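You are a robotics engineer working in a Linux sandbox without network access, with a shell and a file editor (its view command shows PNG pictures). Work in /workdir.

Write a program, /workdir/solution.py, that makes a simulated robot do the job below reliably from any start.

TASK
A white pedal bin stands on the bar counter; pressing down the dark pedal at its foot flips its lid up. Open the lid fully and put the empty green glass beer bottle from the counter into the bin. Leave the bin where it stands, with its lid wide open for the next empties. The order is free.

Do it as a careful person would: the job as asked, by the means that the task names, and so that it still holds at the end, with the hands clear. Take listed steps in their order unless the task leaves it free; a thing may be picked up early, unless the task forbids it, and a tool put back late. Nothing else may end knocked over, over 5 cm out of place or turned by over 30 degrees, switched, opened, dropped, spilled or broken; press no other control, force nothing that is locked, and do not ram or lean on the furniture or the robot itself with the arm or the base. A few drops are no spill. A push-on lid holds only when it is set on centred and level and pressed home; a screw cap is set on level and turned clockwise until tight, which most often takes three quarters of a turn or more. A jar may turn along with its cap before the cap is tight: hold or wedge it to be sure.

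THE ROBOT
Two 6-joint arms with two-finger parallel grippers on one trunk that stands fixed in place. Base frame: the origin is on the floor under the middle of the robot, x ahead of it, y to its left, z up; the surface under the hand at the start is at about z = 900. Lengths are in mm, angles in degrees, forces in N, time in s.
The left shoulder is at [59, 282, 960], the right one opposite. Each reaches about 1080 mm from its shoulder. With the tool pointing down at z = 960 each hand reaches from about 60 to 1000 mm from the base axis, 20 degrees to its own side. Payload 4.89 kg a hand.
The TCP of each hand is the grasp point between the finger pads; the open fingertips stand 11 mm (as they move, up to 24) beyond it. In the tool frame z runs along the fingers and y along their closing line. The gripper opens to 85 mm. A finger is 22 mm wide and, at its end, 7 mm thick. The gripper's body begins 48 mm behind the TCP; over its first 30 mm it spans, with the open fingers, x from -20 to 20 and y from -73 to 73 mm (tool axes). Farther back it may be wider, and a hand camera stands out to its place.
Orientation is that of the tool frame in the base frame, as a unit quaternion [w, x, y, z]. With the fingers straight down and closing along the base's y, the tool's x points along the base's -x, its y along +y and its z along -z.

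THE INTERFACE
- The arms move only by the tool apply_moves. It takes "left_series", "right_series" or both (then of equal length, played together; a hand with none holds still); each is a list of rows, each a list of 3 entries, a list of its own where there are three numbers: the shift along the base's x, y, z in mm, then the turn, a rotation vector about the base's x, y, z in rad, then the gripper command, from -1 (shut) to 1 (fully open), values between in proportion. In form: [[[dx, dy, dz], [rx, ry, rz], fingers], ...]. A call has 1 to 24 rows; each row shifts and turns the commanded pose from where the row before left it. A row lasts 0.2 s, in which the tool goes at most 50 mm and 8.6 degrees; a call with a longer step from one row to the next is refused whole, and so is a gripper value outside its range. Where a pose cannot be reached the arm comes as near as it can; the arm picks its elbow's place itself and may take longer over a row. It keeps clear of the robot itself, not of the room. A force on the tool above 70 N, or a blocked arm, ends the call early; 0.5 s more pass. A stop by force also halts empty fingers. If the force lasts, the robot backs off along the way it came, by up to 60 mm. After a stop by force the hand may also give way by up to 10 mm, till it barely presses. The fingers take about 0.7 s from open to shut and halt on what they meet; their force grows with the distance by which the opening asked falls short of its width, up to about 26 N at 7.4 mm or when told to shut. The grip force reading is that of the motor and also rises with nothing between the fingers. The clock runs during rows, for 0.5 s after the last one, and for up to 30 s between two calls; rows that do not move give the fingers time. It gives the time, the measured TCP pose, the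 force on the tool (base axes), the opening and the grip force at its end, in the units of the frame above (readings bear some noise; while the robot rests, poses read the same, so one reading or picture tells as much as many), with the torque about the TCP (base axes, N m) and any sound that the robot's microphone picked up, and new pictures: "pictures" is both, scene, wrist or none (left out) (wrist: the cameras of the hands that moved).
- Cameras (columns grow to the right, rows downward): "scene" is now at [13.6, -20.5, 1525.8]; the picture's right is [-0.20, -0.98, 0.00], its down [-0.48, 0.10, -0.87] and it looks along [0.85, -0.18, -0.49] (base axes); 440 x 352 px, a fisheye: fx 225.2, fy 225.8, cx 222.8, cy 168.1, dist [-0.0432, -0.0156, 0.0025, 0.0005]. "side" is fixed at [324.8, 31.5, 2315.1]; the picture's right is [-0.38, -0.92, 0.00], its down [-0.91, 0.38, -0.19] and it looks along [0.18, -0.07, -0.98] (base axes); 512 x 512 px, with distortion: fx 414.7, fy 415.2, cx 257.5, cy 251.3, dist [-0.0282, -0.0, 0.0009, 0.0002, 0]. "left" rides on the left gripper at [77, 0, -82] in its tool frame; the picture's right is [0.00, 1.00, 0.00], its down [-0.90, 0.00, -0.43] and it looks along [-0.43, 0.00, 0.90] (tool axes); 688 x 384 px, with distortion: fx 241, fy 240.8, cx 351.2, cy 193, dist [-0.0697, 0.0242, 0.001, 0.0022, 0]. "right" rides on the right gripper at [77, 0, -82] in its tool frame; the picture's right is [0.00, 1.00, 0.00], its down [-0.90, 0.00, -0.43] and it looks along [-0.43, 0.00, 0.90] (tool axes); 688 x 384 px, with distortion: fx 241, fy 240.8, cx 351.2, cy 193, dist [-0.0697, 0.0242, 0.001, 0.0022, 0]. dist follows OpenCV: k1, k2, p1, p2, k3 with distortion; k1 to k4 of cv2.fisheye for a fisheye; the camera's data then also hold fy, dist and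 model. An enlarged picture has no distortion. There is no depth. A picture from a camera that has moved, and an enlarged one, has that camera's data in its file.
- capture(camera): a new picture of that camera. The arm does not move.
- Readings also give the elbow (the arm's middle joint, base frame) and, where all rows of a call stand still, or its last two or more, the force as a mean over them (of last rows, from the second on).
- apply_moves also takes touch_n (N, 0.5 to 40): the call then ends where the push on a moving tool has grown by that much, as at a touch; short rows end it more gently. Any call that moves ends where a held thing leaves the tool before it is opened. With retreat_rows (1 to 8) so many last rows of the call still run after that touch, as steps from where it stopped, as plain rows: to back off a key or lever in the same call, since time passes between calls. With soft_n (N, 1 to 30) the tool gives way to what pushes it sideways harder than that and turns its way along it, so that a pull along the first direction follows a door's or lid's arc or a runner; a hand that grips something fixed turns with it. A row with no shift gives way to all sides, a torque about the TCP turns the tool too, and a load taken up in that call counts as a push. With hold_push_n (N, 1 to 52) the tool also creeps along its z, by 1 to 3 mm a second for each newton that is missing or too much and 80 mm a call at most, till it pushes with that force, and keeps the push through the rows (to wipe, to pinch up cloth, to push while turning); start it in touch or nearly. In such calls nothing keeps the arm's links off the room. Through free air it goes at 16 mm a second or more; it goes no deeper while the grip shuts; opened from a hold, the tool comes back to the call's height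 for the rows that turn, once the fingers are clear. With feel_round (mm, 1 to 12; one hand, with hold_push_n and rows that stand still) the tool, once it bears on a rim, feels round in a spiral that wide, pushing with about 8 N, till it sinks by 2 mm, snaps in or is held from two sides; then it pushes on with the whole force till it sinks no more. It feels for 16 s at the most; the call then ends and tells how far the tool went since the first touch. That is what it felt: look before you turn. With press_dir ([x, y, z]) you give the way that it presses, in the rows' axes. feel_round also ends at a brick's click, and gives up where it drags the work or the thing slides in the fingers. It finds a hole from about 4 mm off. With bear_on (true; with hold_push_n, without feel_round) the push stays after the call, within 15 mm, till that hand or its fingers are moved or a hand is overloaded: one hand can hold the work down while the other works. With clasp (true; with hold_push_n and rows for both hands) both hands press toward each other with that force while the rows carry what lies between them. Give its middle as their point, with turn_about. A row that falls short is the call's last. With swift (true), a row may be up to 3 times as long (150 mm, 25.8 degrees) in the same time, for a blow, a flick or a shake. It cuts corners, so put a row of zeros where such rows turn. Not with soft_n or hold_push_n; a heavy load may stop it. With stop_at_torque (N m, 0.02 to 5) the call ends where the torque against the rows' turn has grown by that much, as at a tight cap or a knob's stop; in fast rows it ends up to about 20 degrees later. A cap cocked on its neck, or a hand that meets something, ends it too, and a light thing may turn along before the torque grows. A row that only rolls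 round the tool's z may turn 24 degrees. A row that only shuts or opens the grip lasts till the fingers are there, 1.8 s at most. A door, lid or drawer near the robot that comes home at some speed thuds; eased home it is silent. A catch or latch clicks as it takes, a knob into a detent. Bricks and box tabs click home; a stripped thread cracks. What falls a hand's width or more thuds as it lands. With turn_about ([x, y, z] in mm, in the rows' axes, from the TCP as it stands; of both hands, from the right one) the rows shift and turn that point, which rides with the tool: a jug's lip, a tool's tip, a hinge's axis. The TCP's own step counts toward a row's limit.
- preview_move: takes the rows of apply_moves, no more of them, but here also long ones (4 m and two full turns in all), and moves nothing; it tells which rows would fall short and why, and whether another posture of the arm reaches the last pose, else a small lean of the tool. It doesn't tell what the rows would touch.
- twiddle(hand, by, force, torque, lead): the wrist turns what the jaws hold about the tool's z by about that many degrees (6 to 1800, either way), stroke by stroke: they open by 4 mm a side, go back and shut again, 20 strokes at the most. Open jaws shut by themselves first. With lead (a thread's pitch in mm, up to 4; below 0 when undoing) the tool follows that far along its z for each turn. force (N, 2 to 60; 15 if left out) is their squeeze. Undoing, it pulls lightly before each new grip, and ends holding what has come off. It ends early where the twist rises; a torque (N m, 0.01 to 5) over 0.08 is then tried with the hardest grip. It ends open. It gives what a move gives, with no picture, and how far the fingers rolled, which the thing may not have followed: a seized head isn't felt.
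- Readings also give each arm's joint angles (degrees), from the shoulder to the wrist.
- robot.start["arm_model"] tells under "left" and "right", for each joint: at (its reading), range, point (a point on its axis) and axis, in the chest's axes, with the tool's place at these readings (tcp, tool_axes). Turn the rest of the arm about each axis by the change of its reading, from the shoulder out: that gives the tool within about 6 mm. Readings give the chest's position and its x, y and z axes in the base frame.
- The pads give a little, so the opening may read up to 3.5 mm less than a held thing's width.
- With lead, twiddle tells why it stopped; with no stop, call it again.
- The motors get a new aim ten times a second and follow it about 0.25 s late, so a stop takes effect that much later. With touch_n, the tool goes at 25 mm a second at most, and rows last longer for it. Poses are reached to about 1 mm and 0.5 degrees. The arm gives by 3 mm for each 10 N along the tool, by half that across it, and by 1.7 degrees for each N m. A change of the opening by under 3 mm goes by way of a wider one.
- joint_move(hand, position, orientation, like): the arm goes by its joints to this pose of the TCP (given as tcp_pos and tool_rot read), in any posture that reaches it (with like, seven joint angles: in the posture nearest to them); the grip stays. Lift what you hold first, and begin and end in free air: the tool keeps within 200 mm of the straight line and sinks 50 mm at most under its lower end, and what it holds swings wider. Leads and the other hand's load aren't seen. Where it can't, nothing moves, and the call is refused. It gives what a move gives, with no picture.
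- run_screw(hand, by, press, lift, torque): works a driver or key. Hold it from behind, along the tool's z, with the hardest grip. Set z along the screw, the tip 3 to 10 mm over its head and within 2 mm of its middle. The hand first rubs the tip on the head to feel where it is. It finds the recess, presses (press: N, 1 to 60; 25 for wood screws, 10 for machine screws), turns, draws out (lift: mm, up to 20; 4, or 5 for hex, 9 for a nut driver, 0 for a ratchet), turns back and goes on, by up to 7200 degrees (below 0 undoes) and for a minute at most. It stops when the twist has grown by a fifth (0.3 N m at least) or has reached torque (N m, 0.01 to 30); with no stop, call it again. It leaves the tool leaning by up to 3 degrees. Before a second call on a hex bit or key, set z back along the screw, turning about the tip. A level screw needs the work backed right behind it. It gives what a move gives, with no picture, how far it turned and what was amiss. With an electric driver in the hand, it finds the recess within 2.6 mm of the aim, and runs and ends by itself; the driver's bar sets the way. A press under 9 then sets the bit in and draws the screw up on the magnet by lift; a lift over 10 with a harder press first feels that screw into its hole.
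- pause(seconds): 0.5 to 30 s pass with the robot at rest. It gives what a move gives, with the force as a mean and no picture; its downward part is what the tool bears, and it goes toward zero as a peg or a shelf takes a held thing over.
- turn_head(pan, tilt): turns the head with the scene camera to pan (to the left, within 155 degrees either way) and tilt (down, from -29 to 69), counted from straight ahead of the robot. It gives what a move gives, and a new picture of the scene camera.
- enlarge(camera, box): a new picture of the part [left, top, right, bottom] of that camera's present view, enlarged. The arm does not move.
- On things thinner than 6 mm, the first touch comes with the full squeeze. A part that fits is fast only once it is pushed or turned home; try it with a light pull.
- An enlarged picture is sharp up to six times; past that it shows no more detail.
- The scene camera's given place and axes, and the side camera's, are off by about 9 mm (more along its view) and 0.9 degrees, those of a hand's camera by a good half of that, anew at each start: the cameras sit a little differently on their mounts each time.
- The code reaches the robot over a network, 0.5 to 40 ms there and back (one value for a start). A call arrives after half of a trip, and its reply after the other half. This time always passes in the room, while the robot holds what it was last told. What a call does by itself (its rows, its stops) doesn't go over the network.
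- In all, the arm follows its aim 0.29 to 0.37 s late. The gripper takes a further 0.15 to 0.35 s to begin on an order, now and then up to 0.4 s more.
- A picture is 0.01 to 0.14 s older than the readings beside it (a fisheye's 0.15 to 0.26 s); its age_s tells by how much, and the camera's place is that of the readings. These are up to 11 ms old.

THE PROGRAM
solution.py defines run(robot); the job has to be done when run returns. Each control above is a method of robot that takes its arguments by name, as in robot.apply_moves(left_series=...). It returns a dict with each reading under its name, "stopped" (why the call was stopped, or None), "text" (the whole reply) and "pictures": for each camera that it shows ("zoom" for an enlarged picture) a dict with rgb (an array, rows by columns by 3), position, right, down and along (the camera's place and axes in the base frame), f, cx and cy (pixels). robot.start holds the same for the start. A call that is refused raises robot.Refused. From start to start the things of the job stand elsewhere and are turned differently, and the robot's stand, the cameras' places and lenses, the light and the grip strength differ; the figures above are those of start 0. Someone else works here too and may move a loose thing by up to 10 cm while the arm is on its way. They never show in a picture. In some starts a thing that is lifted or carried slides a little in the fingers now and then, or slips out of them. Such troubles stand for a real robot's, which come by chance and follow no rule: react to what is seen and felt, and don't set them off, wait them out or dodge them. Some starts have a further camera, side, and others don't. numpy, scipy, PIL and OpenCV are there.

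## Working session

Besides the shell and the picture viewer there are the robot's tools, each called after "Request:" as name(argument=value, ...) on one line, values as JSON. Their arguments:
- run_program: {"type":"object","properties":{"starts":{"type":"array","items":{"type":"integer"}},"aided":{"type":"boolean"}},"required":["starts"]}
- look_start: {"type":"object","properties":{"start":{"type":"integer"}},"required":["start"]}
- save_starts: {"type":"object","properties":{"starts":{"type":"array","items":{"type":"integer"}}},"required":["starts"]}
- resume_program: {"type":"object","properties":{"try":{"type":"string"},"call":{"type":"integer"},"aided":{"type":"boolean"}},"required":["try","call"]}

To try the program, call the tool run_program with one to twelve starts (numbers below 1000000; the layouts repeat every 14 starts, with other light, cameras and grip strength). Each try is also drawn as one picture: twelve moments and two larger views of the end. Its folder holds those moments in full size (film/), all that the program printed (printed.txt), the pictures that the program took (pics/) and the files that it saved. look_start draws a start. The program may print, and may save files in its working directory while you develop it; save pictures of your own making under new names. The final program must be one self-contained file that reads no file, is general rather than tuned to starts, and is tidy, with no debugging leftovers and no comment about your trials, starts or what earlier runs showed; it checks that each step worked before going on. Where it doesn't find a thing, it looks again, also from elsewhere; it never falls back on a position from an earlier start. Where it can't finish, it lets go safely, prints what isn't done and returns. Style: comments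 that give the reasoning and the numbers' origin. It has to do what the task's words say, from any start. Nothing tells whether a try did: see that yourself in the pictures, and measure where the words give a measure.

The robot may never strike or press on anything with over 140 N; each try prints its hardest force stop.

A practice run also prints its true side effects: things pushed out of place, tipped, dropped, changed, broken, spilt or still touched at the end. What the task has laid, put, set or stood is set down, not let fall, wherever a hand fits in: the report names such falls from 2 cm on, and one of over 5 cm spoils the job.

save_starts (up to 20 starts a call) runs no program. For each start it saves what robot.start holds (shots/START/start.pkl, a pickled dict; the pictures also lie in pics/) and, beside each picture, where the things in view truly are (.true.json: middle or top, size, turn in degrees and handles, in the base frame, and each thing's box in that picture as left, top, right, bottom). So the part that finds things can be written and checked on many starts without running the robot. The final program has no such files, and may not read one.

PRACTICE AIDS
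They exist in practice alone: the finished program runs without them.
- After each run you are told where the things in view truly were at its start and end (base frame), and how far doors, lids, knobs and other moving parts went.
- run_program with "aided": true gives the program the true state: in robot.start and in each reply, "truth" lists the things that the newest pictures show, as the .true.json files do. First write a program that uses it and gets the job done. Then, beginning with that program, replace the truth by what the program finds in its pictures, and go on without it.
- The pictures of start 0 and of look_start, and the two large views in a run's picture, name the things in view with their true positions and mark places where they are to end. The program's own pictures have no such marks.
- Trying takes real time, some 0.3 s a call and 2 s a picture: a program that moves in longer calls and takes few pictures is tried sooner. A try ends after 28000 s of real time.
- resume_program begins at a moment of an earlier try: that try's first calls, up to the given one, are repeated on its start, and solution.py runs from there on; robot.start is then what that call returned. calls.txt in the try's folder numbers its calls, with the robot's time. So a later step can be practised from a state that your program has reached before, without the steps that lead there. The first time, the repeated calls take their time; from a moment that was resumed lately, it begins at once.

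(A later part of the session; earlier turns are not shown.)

Request:
run_program(starts=[61,67,71,49,51,52,54])

```text
start 61: the program ran to its end; ended at 526 s after 203 calls; force stops 0; side effects: none; picture: runs/047_start61/film.png
truly, at the start (base frame, mm): pedal bin lid middle [702.0, -82.0, 1263.0], turned to -0.0 degrees (shut 0.0, open 94.0); empty beer bottle middle [424.0, -122.0, 1014.0], turned 151.0 degrees; pedal bin middle [701.0, -82.0, 1072.0], turned 93.0 degrees; paper cup middle [571.0, 402.0, 933.0], turned -90.0 degrees; order pad middle [441.0, 277.0, 904.0], turned -110.0 degrees; marker pen middle [578.0, 216.0, 909.0], turned 5.0 degrees; cream bowl middle [668.0, 326.0, 928.0], turned -90.0 degrees; paper napkins middle [696.0, 155.0, 966.0], turned -70.0 degrees; yellow token tin lid middle [466.0, 529.0, 969.0], turned to -0.0 degrees (shut 0.0, open 95.0); olive money case lid middle [627.0, 521.0, 979.0], turned to -0.0 degrees (shut 0.0, open 95.0); sticky notes middle [533.0, 114.0, 905.0], turned -80.0 degrees; bar lamp switch middle [690.0, -371.0, 919.0], turned to 10.0 degrees (shut -10.0, open 10.0); napkin holder middle [696.0, 155.0, 947.0], turned -70.0 degrees; yellow token tin middle [467.0, 529.0, 930.0], turned -86.0 degrees; olive money case middle [628.0, 521.0, 935.0], turned -86.0 degrees
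truly, at the end (base frame, mm): pedal bin lid middle [556.0, -84.0, 1374.0], turned to 94.0 degrees (shut 0.0, open 94.0); empty beer bottle middle [695.0, -142.0, 1038.0], turned 136.0 degrees; pedal bin middle [704.0, -80.0, 1072.0], turned 91.0 degrees
truly, parts that move: pedal bin lid turns from 0 (shut) to 94 (open) degrees: -0 at the start, -0 to 94 on the way, 94 at the end; yellow token tin lid turns from 0 (shut) to 95 (open) degrees: -0 at the start, -0 to -0 on the way, -0 at the end; olive money case lid turns from 0 (shut) to 95 (open) degrees: -0 at the start, -0 to -0 on the way, -0 at the end; bar lamp switch turns from -10 (shut) to 10 (open) degrees: 10 at the start, 10 to 10 on the way, 10 at the end; pedal turns from 0 (shut) to 6 (open) degrees: -0 at the start, -0 to 6.5 on the way, -0 at the end
The bottle is in the bin, and the lid is open.

start 67: the program ran to its end; ended at 503 s after 177 calls; force stops 0; side effects: none; picture: runs/047_start67/film.png
truly, at the start (base frame, mm): pedal bin lid middle [545.0, -105.0, 1263.0], turned to -0.0 degrees (shut 0.0, open 94.0); empty beer bottle middle [570.0, -326.0, 1014.0], turned 102.0 degrees; pedal bin middle [545.0, -106.0, 1072.0], turned -166.0 degrees; paper cup middle [578.0, 402.0, 933.0], turned -90.0 degrees; order pad middle [448.0, 277.0, 904.0], turned -110.0 degrees; marker pen middle [584.0, 216.0, 909.0], turned 5.0 degrees; paper napkins middle [694.0, 150.0, 966.0], turned -70.0 degrees; cream bowl middle [674.0, 326.0, 928.0], turned -90.0 degrees; yellow token tin lid middle [473.0, 529.0, 969.0], turned to -0.0 degrees (shut 0.0, open 95.0); sticky notes middle [540.0, 114.0, 905.0], turned -80.0 degrees; olive money case lid middle [634.0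, 521.0, 979.0], turned to -0.0 degrees (shut 0.0, open 95.0); pedal middle [508.0, 39.0, 939.0], turned to -0.0 degrees (shut 0.0, open 6.0); napkin holder middle [694.0, 150.0, 947.0], turned -70.0 degrees; yellow token tin middle [474.0, 529.0, 930.0], turned -86.0 degrees; olive money case middle [635.0, 521.0, 935.0], turned -86.0 degrees; bar lamp switch middle [690.0, -371.0, 919.0], turned to 10.0 degrees (shut -10.0, open 10.0)
truly, at the end (base frame, mm): pedal bin lid middle [569.0, -240.0, 1374.0], turned to 94.0 degrees (shut 0.0, open 94.0); empty beer bottle middle [579.0, -68.0, 1038.0], turned 15.0 degrees; pedal bin middle [533.0, -96.0, 1072.0], turned -166.0 degrees
truly, parts that move: pedal bin lid turns from 0 (shut) to 94 (open) degrees: -0 at the start, -0 to 94 on the way, 94 at the end; yellow token tin lid turns from 0 (shut) to 95 (open) degrees: -0 at the start, -0 to -0 on the way, -0 at the end; olive money case lid turns from 0 (shut) to 95 (open) degrees: -0 at the start, -0 to -0 on the way, -0 at the end; pedal turns from 0 (shut) to 6 (open) degrees: -0 at the start, -0 to 5.2 on the way, -0 at the end; bar lamp switch turns from -10 (shut) to 10 (open) degrees: 10 at the start, 10 to 10 on the way, 10 at the end
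Setback: the bottle has slipped out of the fingers.
The bottle is in the bin, and the lid is open.
The bin stays 16 mm from where it stood, to leave its lid room.

start 71: the program ran to its end; ended at 913 s after 327 calls; force stops 0; side effects: none; picture: runs/047_start71/film.png
truly, at the start (base frame, mm): pedal bin lid middle [802.0, -163.0, 1263.0], turned to -0.0 degrees (shut 0.0, open 94.0); empty beer bottle middle [305.0, -31.0, 1014.0], turned -60.0 degrees; pedal bin middle [802.0, -164.0, 1072.0], turned -178.0 degrees; paper cup middle [560.0, 352.0, 933.0], turned -90.0 degrees; olive money case lid middle [616.0, 471.0, 979.0], turned to -0.0 degrees (shut 0.0, open 95.0); yellow token tin lid middle [455.0, 479.0, 969.0], turned to -0.0 degrees (shut 0.0, open 95.0); cream bowl middle [657.0, 276.0, 928.0], turned -90.0 degrees; order pad middle [430.0, 227.0, 904.0], turned -110.0 degrees; marker pen middle [567.0, 166.0, 909.0], turned 5.0 degrees; paper napkins middle [676.0, 100.0, 966.0], turned -70.0 degrees; yellow token tin middle [456.0, 479.0, 930.0], turned -86.0 degrees; olive money case middle [617.0, 471.0, 935.0], turned -86.0 degrees; bar lamp switch middle [690.0, -421.0, 919.0], turned to 10.0 degrees (shut -10.0, open 10.0); sticky notes middle [522.0, 64.0, 905.0], turned -80.0 degrees; napkin holder middle [676.0, 100.0, 947.0], turned -70.0 degrees; cash box lid middle [421.0, 637.0, 1005.0], turned to -0.0 degrees (shut 0.0, open 100.0)
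truly, at the end (base frame, mm): pedal bin lid middle [814.0, -307.0, 1374.0], turned to 94.0 degrees (shut 0.0, open 94.0); empty beer bottle middle [822.0, -193.0, 1038.0], turned 156.0 degrees; pedal bin middle [813.0, -159.0, 1072.0], turned -180.0 degrees
truly, parts that move: pedal bin lid turns from 0 (shut) to 94 (open) degrees: -0 at the start, -0 to 94 on the way, 94 at the end; olive money case lid turns from 0 (shut) to 95 (open) degrees: -0 at the start, -0 to -0 on the way, -0 at the end; yellow token tin lid turns from 0 (shut) to 95 (open) degrees: -0 at the start, -0 to -0 on the way, -0 at the end; bar lamp switch turns from -10 (shut) to 10 (open) degrees: 10 at the start, 10 to 10 on the way, 10 at the end; cash box lid turns from 0 (shut) to 100 (open) degrees: -0 at the start, -0 to -0 on the way, -0 at the end; pedal turns from 0 (shut) to 6 (open) degrees: -0 at the start, -0 to 6.5 on the way, -0 at the end
The bottle is in the bin, and the lid is open.
The bin stays 15 mm from where it stood, to leave its lid room.

start 49: the program ran to its end; ended at 352 s after 135 calls; force stops 0; side effects: none; picture: runs/047_start49/film.png
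truly, at the start (base frame, mm): pedal bin lid middle [658.0, -100.0, 1263.0], turned to -0.0 degrees (shut 0.0, open 94.0); empty beer bottle middle [420.0, -336.0, 1014.0], turned -61.0 degrees; pedal bin middle [659.0, -100.0, 1072.0], turned -90.0 degrees; paper cup middle [480.0, 352.0, 933.0], turned -90.0 degrees; cream bowl middle [576.0, 276.0, 928.0], turned -90.0 degrees; olive money case lid middle [536.0, 471.0, 979.0], turned to -0.0 degrees (shut 0.0, open 95.0); paper napkins middle [596.0, 100.0, 966.0], turned -70.0 degrees; marker pen middle [486.0, 166.0, 909.0], turned 5.0 degrees; pedal middle [509.0, -100.0, 939.0], turned to -0.0 degrees (shut 0.0, open 6.0); yellow token tin lid middle [375.0, 479.0, 969.0], turned to -0.0 degrees (shut 0.0, open 95.0); olive money case middle [537.0, 471.0, 935.0], turned -86.0 degrees; order pad middle [350.0, 227.0, 904.0], turned -110.0 degrees; napkin holder middle [596.0, 100.0, 947.0], turned -70.0 degrees; bar lamp switch middle [690.0, -421.0, 919.0], turned to 10.0 degrees (shut -10.0, open 10.0); yellow token tin middle [376.0, 479.0, 930.0], turned -86.0 degrees; paper cup middle [660.0, 505.0, 943.0], turned -90.0 degrees
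truly, at the end (base frame, mm): pedal bin lid middle [807.0, -100.0, 1374.0], turned to 94.0 degrees (shut 0.0, open 94.0); empty beer bottle middle [653.0, -114.0, 1038.0], turned 6.0 degrees; pedal bin middle [659.0, -100.0, 1072.0], turned -90.0 degrees
truly, parts that move: pedal bin lid turns from 0 (shut) to 94 (open) degrees: -0 at the start, -0 to 94 on the way, 94 at the end; olive money case lid turns from 0 (shut) to 95 (open) degrees: -0 at the start, -0 to -0 on the way, -0 at the end; pedal turns from 0 (shut) to 6 (open) degrees: -0 at the start, -0 to 6.5 on the way, -0 at the end; yellow token tin lid turns from 0 (shut) to 95 (open) degrees: -0 at the start, -0 to -0 on the way, -0 at the end; bar lamp switch turns from -10 (shut) to 10 (open) degrees: 10 at the start, 10 to 10 on the way, 10 at the end
The bottle is in the bin, and the lid is open.

start 51: the program ran to its end; ended at 303 s after 111 calls; force stops 0; side effects: none; picture: runs/047_start51/film.png
truly, at the start (base frame, mm): pedal bin lid middle [697.0, -100.0, 1263.0], turned to -0.0 degrees (shut 0.0, open 94.0); empty beer bottle middle [460.0, -100.0, 1014.0], turned -9.0 degrees; pedal bin middle [698.0, -100.0, 1072.0], turned -90.0 degrees; paper cup middle [519.0, 352.0, 933.0], turned -90.0 degrees; olive money case lid middle [575.0, 471.0, 979.0], turned to -0.0 degrees (shut 0.0, open 95.0); cream bowl middle [616.0, 276.0, 928.0], turned -90.0 degrees; marker pen middle [526.0, 166.0, 909.0], turned 5.0 degrees; yellow token tin lid middle [414.0, 479.0, 969.0], turned to -0.0 degrees (shut 0.0, open 95.0); paper napkins middle [644.0, 105.0, 966.0], turned -70.0 degrees; pedal middle [548.0, -100.0, 939.0], turned to -0.0 degrees (shut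 0.0, open 6.0); order pad middle [389.0, 227.0, 904.0], turned -110.0 degrees; bar lamp switch middle [640.0, -421.0, 919.0], turned to 10.0 degrees (shut -10.0, open 10.0); olive money case middle [576.0, 471.0, 935.0], turned -86.0 degrees; yellow token tin middle [415.0, 479.0, 930.0], turned -86.0 degrees; napkin holder middle [644.0, 105.0, 947.0], turned -70.0 degrees; sticky notes middle [481.0, 64.0, 905.0], turned -80.0 degrees
truly, at the end (base frame, mm): pedal bin lid middle [846.0, -100.0, 1374.0], turned to 94.0 degrees (shut 0.0, open 94.0); empty beer bottle middle [698.0, -107.0, 1038.0], turned 31.0 degrees; pedal bin middle [698.0, -100.0, 1072.0], turned -90.0 degrees
truly, parts that move: pedal bin lid turns from 0 (shut) to 94 (open) degrees: -0 at the start, -0 to 94 on the way, 94 at the end; olive money case lid turns from 0 (shut) to 95 (open) degrees: -0 at the start, -0 to -0 on the way, -0 at the end; yellow token tin lid turns from 0 (shut) to 95 (open) degrees: -0 at the start, -0 to -0 on the way, -0 at the end; pedal turns from 0 (shut) to 6 (open) degrees: -0 at the start, -0 to 6.5 on the way, -0 at the end; bar lamp switch turns from -10 (shut) to 10 (open) degrees: 10 at the start, 10 to 10 on the way, 10 at the end
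The bottle is in the bin, and the lid is open.

start 52: the program ran to its end; ended at 315 s after 117 calls; force stops 0; side effects: none; picture: runs/047_start52/film.png
truly, at the start (base frame, mm): pedal bin lid middle [751.0, -100.0, 1263.0], turned to -0.0 degrees (shut 0.0, open 94.0); empty beer bottle middle [540.0, -305.0, 1014.0], turned -118.0 degrees; pedal bin middle [752.0, -100.0, 1072.0], turned -90.0 degrees; paper cup middle [572.0, 352.0, 933.0], turned -90.0 degrees; yellow token tin lid middle [467.0, 479.0, 969.0], turned to -0.0 degrees (shut 0.0, open 95.0); olive money case lid middle [628.0, 471.0, 979.0], turned to -0.0 degrees (shut 0.0, open 95.0); order pad middle [442.0, 227.0, 904.0], turned -110.0 degrees; cream bowl middle [669.0, 276.0, 928.0], turned -90.0 degrees; marker pen middle [579.0, 166.0, 909.0], turned 5.0 degrees; pedal middle [602.0, -100.0, 939.0], turned to -0.0 degrees (shut 0.0, open 6.0); paper napkins middle [697.0, 105.0, 966.0], turned -70.0 degrees; yellow token tin middle [468.0, 479.0, 930.0], turned -86.0 degrees; olive money case middle [629.0, 471.0, 935.0], turned -86.0 degrees; bar lamp switch middle [690.0, -421.0, 919.0], turned to 10.0 degrees (shut -10.0, open 10.0); sticky notes middle [534.0, 64.0, 905.0], turned -80.0 degrees; napkin holder middle [697.0, 105.0, 947.0], turned -70.0 degrees
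truly, at the end (base frame, mm): pedal bin lid middle [900.0, -100.0, 1374.0], turned to 94.0 degrees (shut 0.0, open 94.0); empty beer bottle middle [767.0, -128.0, 1038.0], turned -115.0 degrees; pedal bin middle [752.0, -100.0, 1072.0], turned -90.0 degrees
truly, parts that move: pedal bin lid turns from 0 (shut) to 94 (open) degrees: -0 at the start, -0 to 94 on the way, 94 at the end; yellow token tin lid turns from 0 (shut) to 95 (open) degrees: -0 at the start, -0 to -0 on the way, -0 at the end; olive money case lid turns from 0 (shut) to 95 (open) degrees: -0 at the start, -0 to -0 on the way, -0 at the end; pedal turns from 0 (shut) to 6 (open) degrees: -0 at the start, -0 to 6.5 on the way, -0 at the end; bar lamp switch turns from -10 (shut) to 10 (open) degrees: 10 at the start, 10 to 10 on the way, 10 at the end
The bottle is in the bin, and the lid is open.

start 54: the program ran to its end; ended at 302 s after 112 calls; force stops 0; side effects: none; picture: runs/047_start54/film.png
truly, at the start (base frame, mm): pedal bin lid middle [736.0, -50.0, 1263.0], turned to -0.0 degrees (shut 0.0, open 94.0); empty beer bottle middle [461.0, -53.0, 1014.0], turned 106.0 degrees; pedal bin middle [737.0, -50.0, 1072.0], turned -90.0 degrees; paper cup middle [558.0, 402.0, 933.0], turned -90.0 degrees; marker pen middle [565.0, 216.0, 909.0], turned 5.0 degrees; paper napkins middle [674.0, 150.0, 966.0], turned -70.0 degrees; order pad middle [428.0, 277.0, 904.0], turned -110.0 degrees; cream bowl middle [655.0, 326.0, 928.0], turned -90.0 degrees; olive money case lid middle [614.0, 521.0, 979.0], turned to -0.0 degrees (shut 0.0, open 95.0); yellow token tin lid middle [453.0, 529.0, 969.0], turned to -0.0 degrees (shut 0.0, open 95.0);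 sticky notes middle [520.0, 114.0, 905.0], turned -80.0 degrees; bar lamp switch middle [690.0, -371.0, 919.0], turned to 10.0 degrees (shut -10.0, open 10.0); napkin holder middle [674.0, 150.0, 947.0], turned -70.0 degrees; pedal middle [587.0, -50.0, 939.0], turned to -0.0 degrees (shut 0.0, open 6.0); yellow token tin middle [454.0, 529.0, 930.0], turned -86.0 degrees; olive money case middle [615.0, 521.0, 935.0], turned -86.0 degrees
truly, at the end (base frame, mm): pedal bin lid middle [885.0, -50.0, 1374.0], turned to 94.0 degrees (shut 0.0, open 94.0); empty beer bottle middle [730.0, -56.0, 1038.0], turned 151.0 degrees; pedal bin middle [737.0, -50.0, 1072.0], turned -90.0 degrees
truly, parts that move: pedal bin lid turns from 0 (shut) to 94 (open) degrees: -0 at the start, -0 to 94 on the way, 94 at the end; olive money case lid turns from 0 (shut) to 95 (open) degrees: -0 at the start, -0 to -0 on the way, -0 at the end; yellow token tin lid turns from 0 (shut) to 95 (open) degrees: -0 at the start, -0 to -0 on the way, -0 at the end; bar lamp switch turns from -10 (shut) to 10 (open) degrees: 10 at the start, 10 to 10 on the way, 10 at the end; pedal turns from 0 (shut) to 6 (open) degrees: -0 at the start, -0 to 6.5 on the way, -0 at the end
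The bottle is in the bin, and the lid is open.
```

View /workdir/runs/047_start67/film.png

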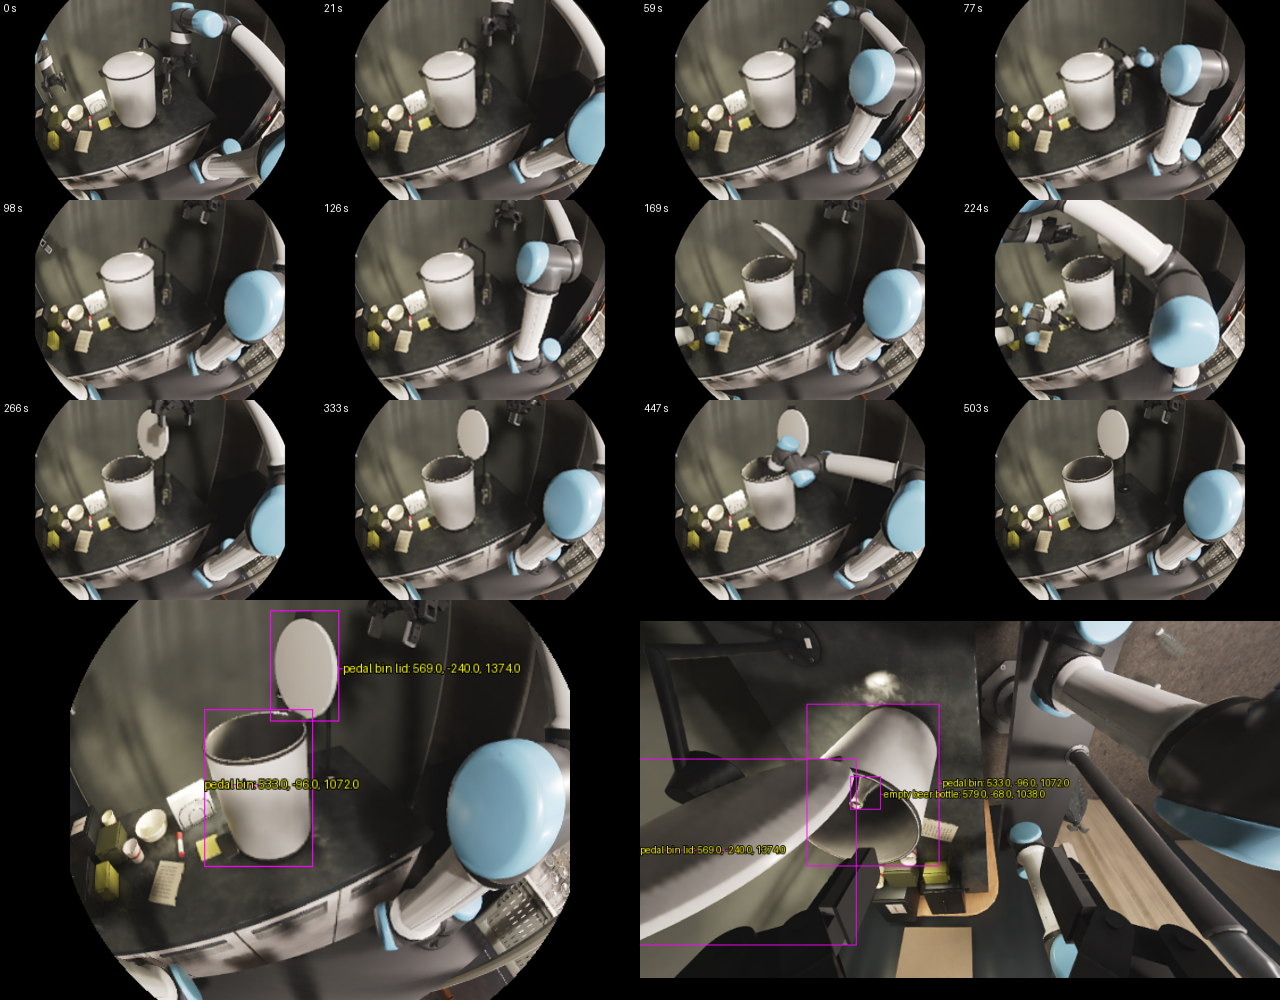

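View /workdir/runs/047_start71/film.png

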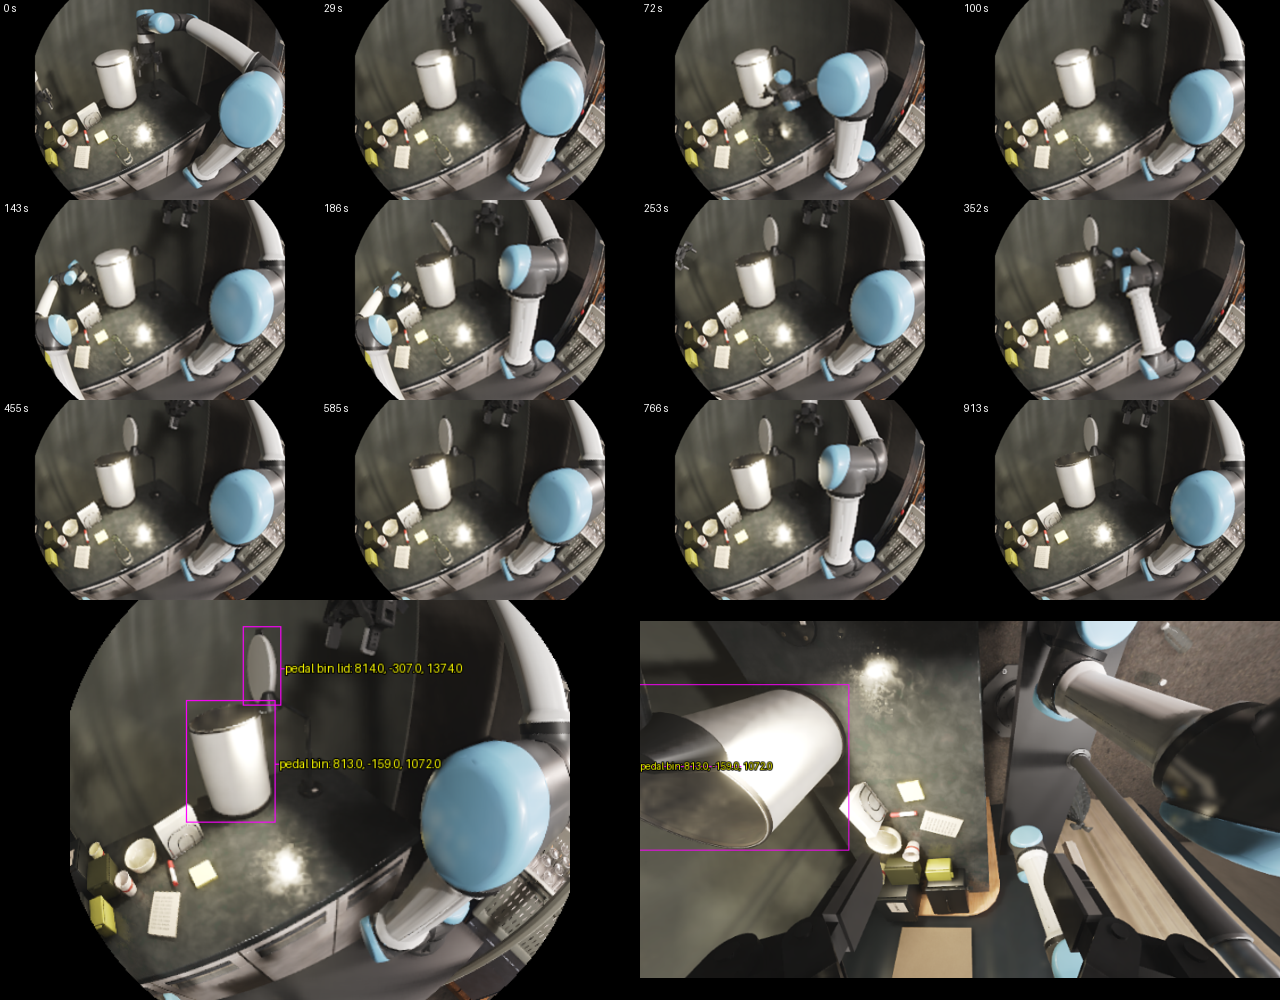

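```bash
cd /workdir; md5sum solution.py runs/04[67]_*/solution.py | awk '{print $1}' | sort | uniq -c
for d in runs/04[67]_*; do echo "$d: pauses at $(grep pause $d/calls.txt | awk '{printf "%d ", $2}')"; done
grep -niE 'trial|start [0-9]|earlier run|debug|truth|open\(|imwrite|pickle|layout' solution.py
```

```text
     15 6cdc3c90a0335c90ffafd5491093fc6f
runs/046_start44: pauses at 85 88 92 95 98 101 104 254 262 265 
runs/046_start45: pauses at 175 178 181 185 188 191 342 351 354 
runs/046_start46: pauses at 86 89 92 95 99 102 267 275 278 281 
runs/046_start48: pauses at 88 91 94 97 100 103 107 272 281 284 
runs/046_start50: pauses at 87 90 93 96 99 103 336 343 346 
runs/046_start55: pauses at 83 86 89 92 95 99 102 274 283 286 
runs/046_start56: pauses at 82 85 88 91 94 97 100 289 296 299 302 
runs/047_start49: pauses at 79 82 85 88 91 94 246 249 252 292 299 302 
runs/047_start51: pauses at 78 81 84 87 91 94 239 248 251 
runs/047_start52: pauses at 76 79 82 86 89 92 95 251 260 263 
runs/047_start54: pauses at 78 81 84 87 90 94 238 247 250 
runs/047_start61: pauses at 160 163 167 170 173 176 333 338 341 344 388 396 399 
runs/047_start67: pauses at 167 170 436 444 447 
runs/047_start71: pauses at 154 157 160 163 167 170 701 710 713 
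1510:    def lid_is_open(self):
1518:            return self.lid_is_open() and self.locate_binned_bottle(self.look_at(neck, -UP, 280))
1536:        elif not self.lid_is_open():
1588:        return [what for what, done in (('the lid is not fully open', self.lid_is_open()),
```

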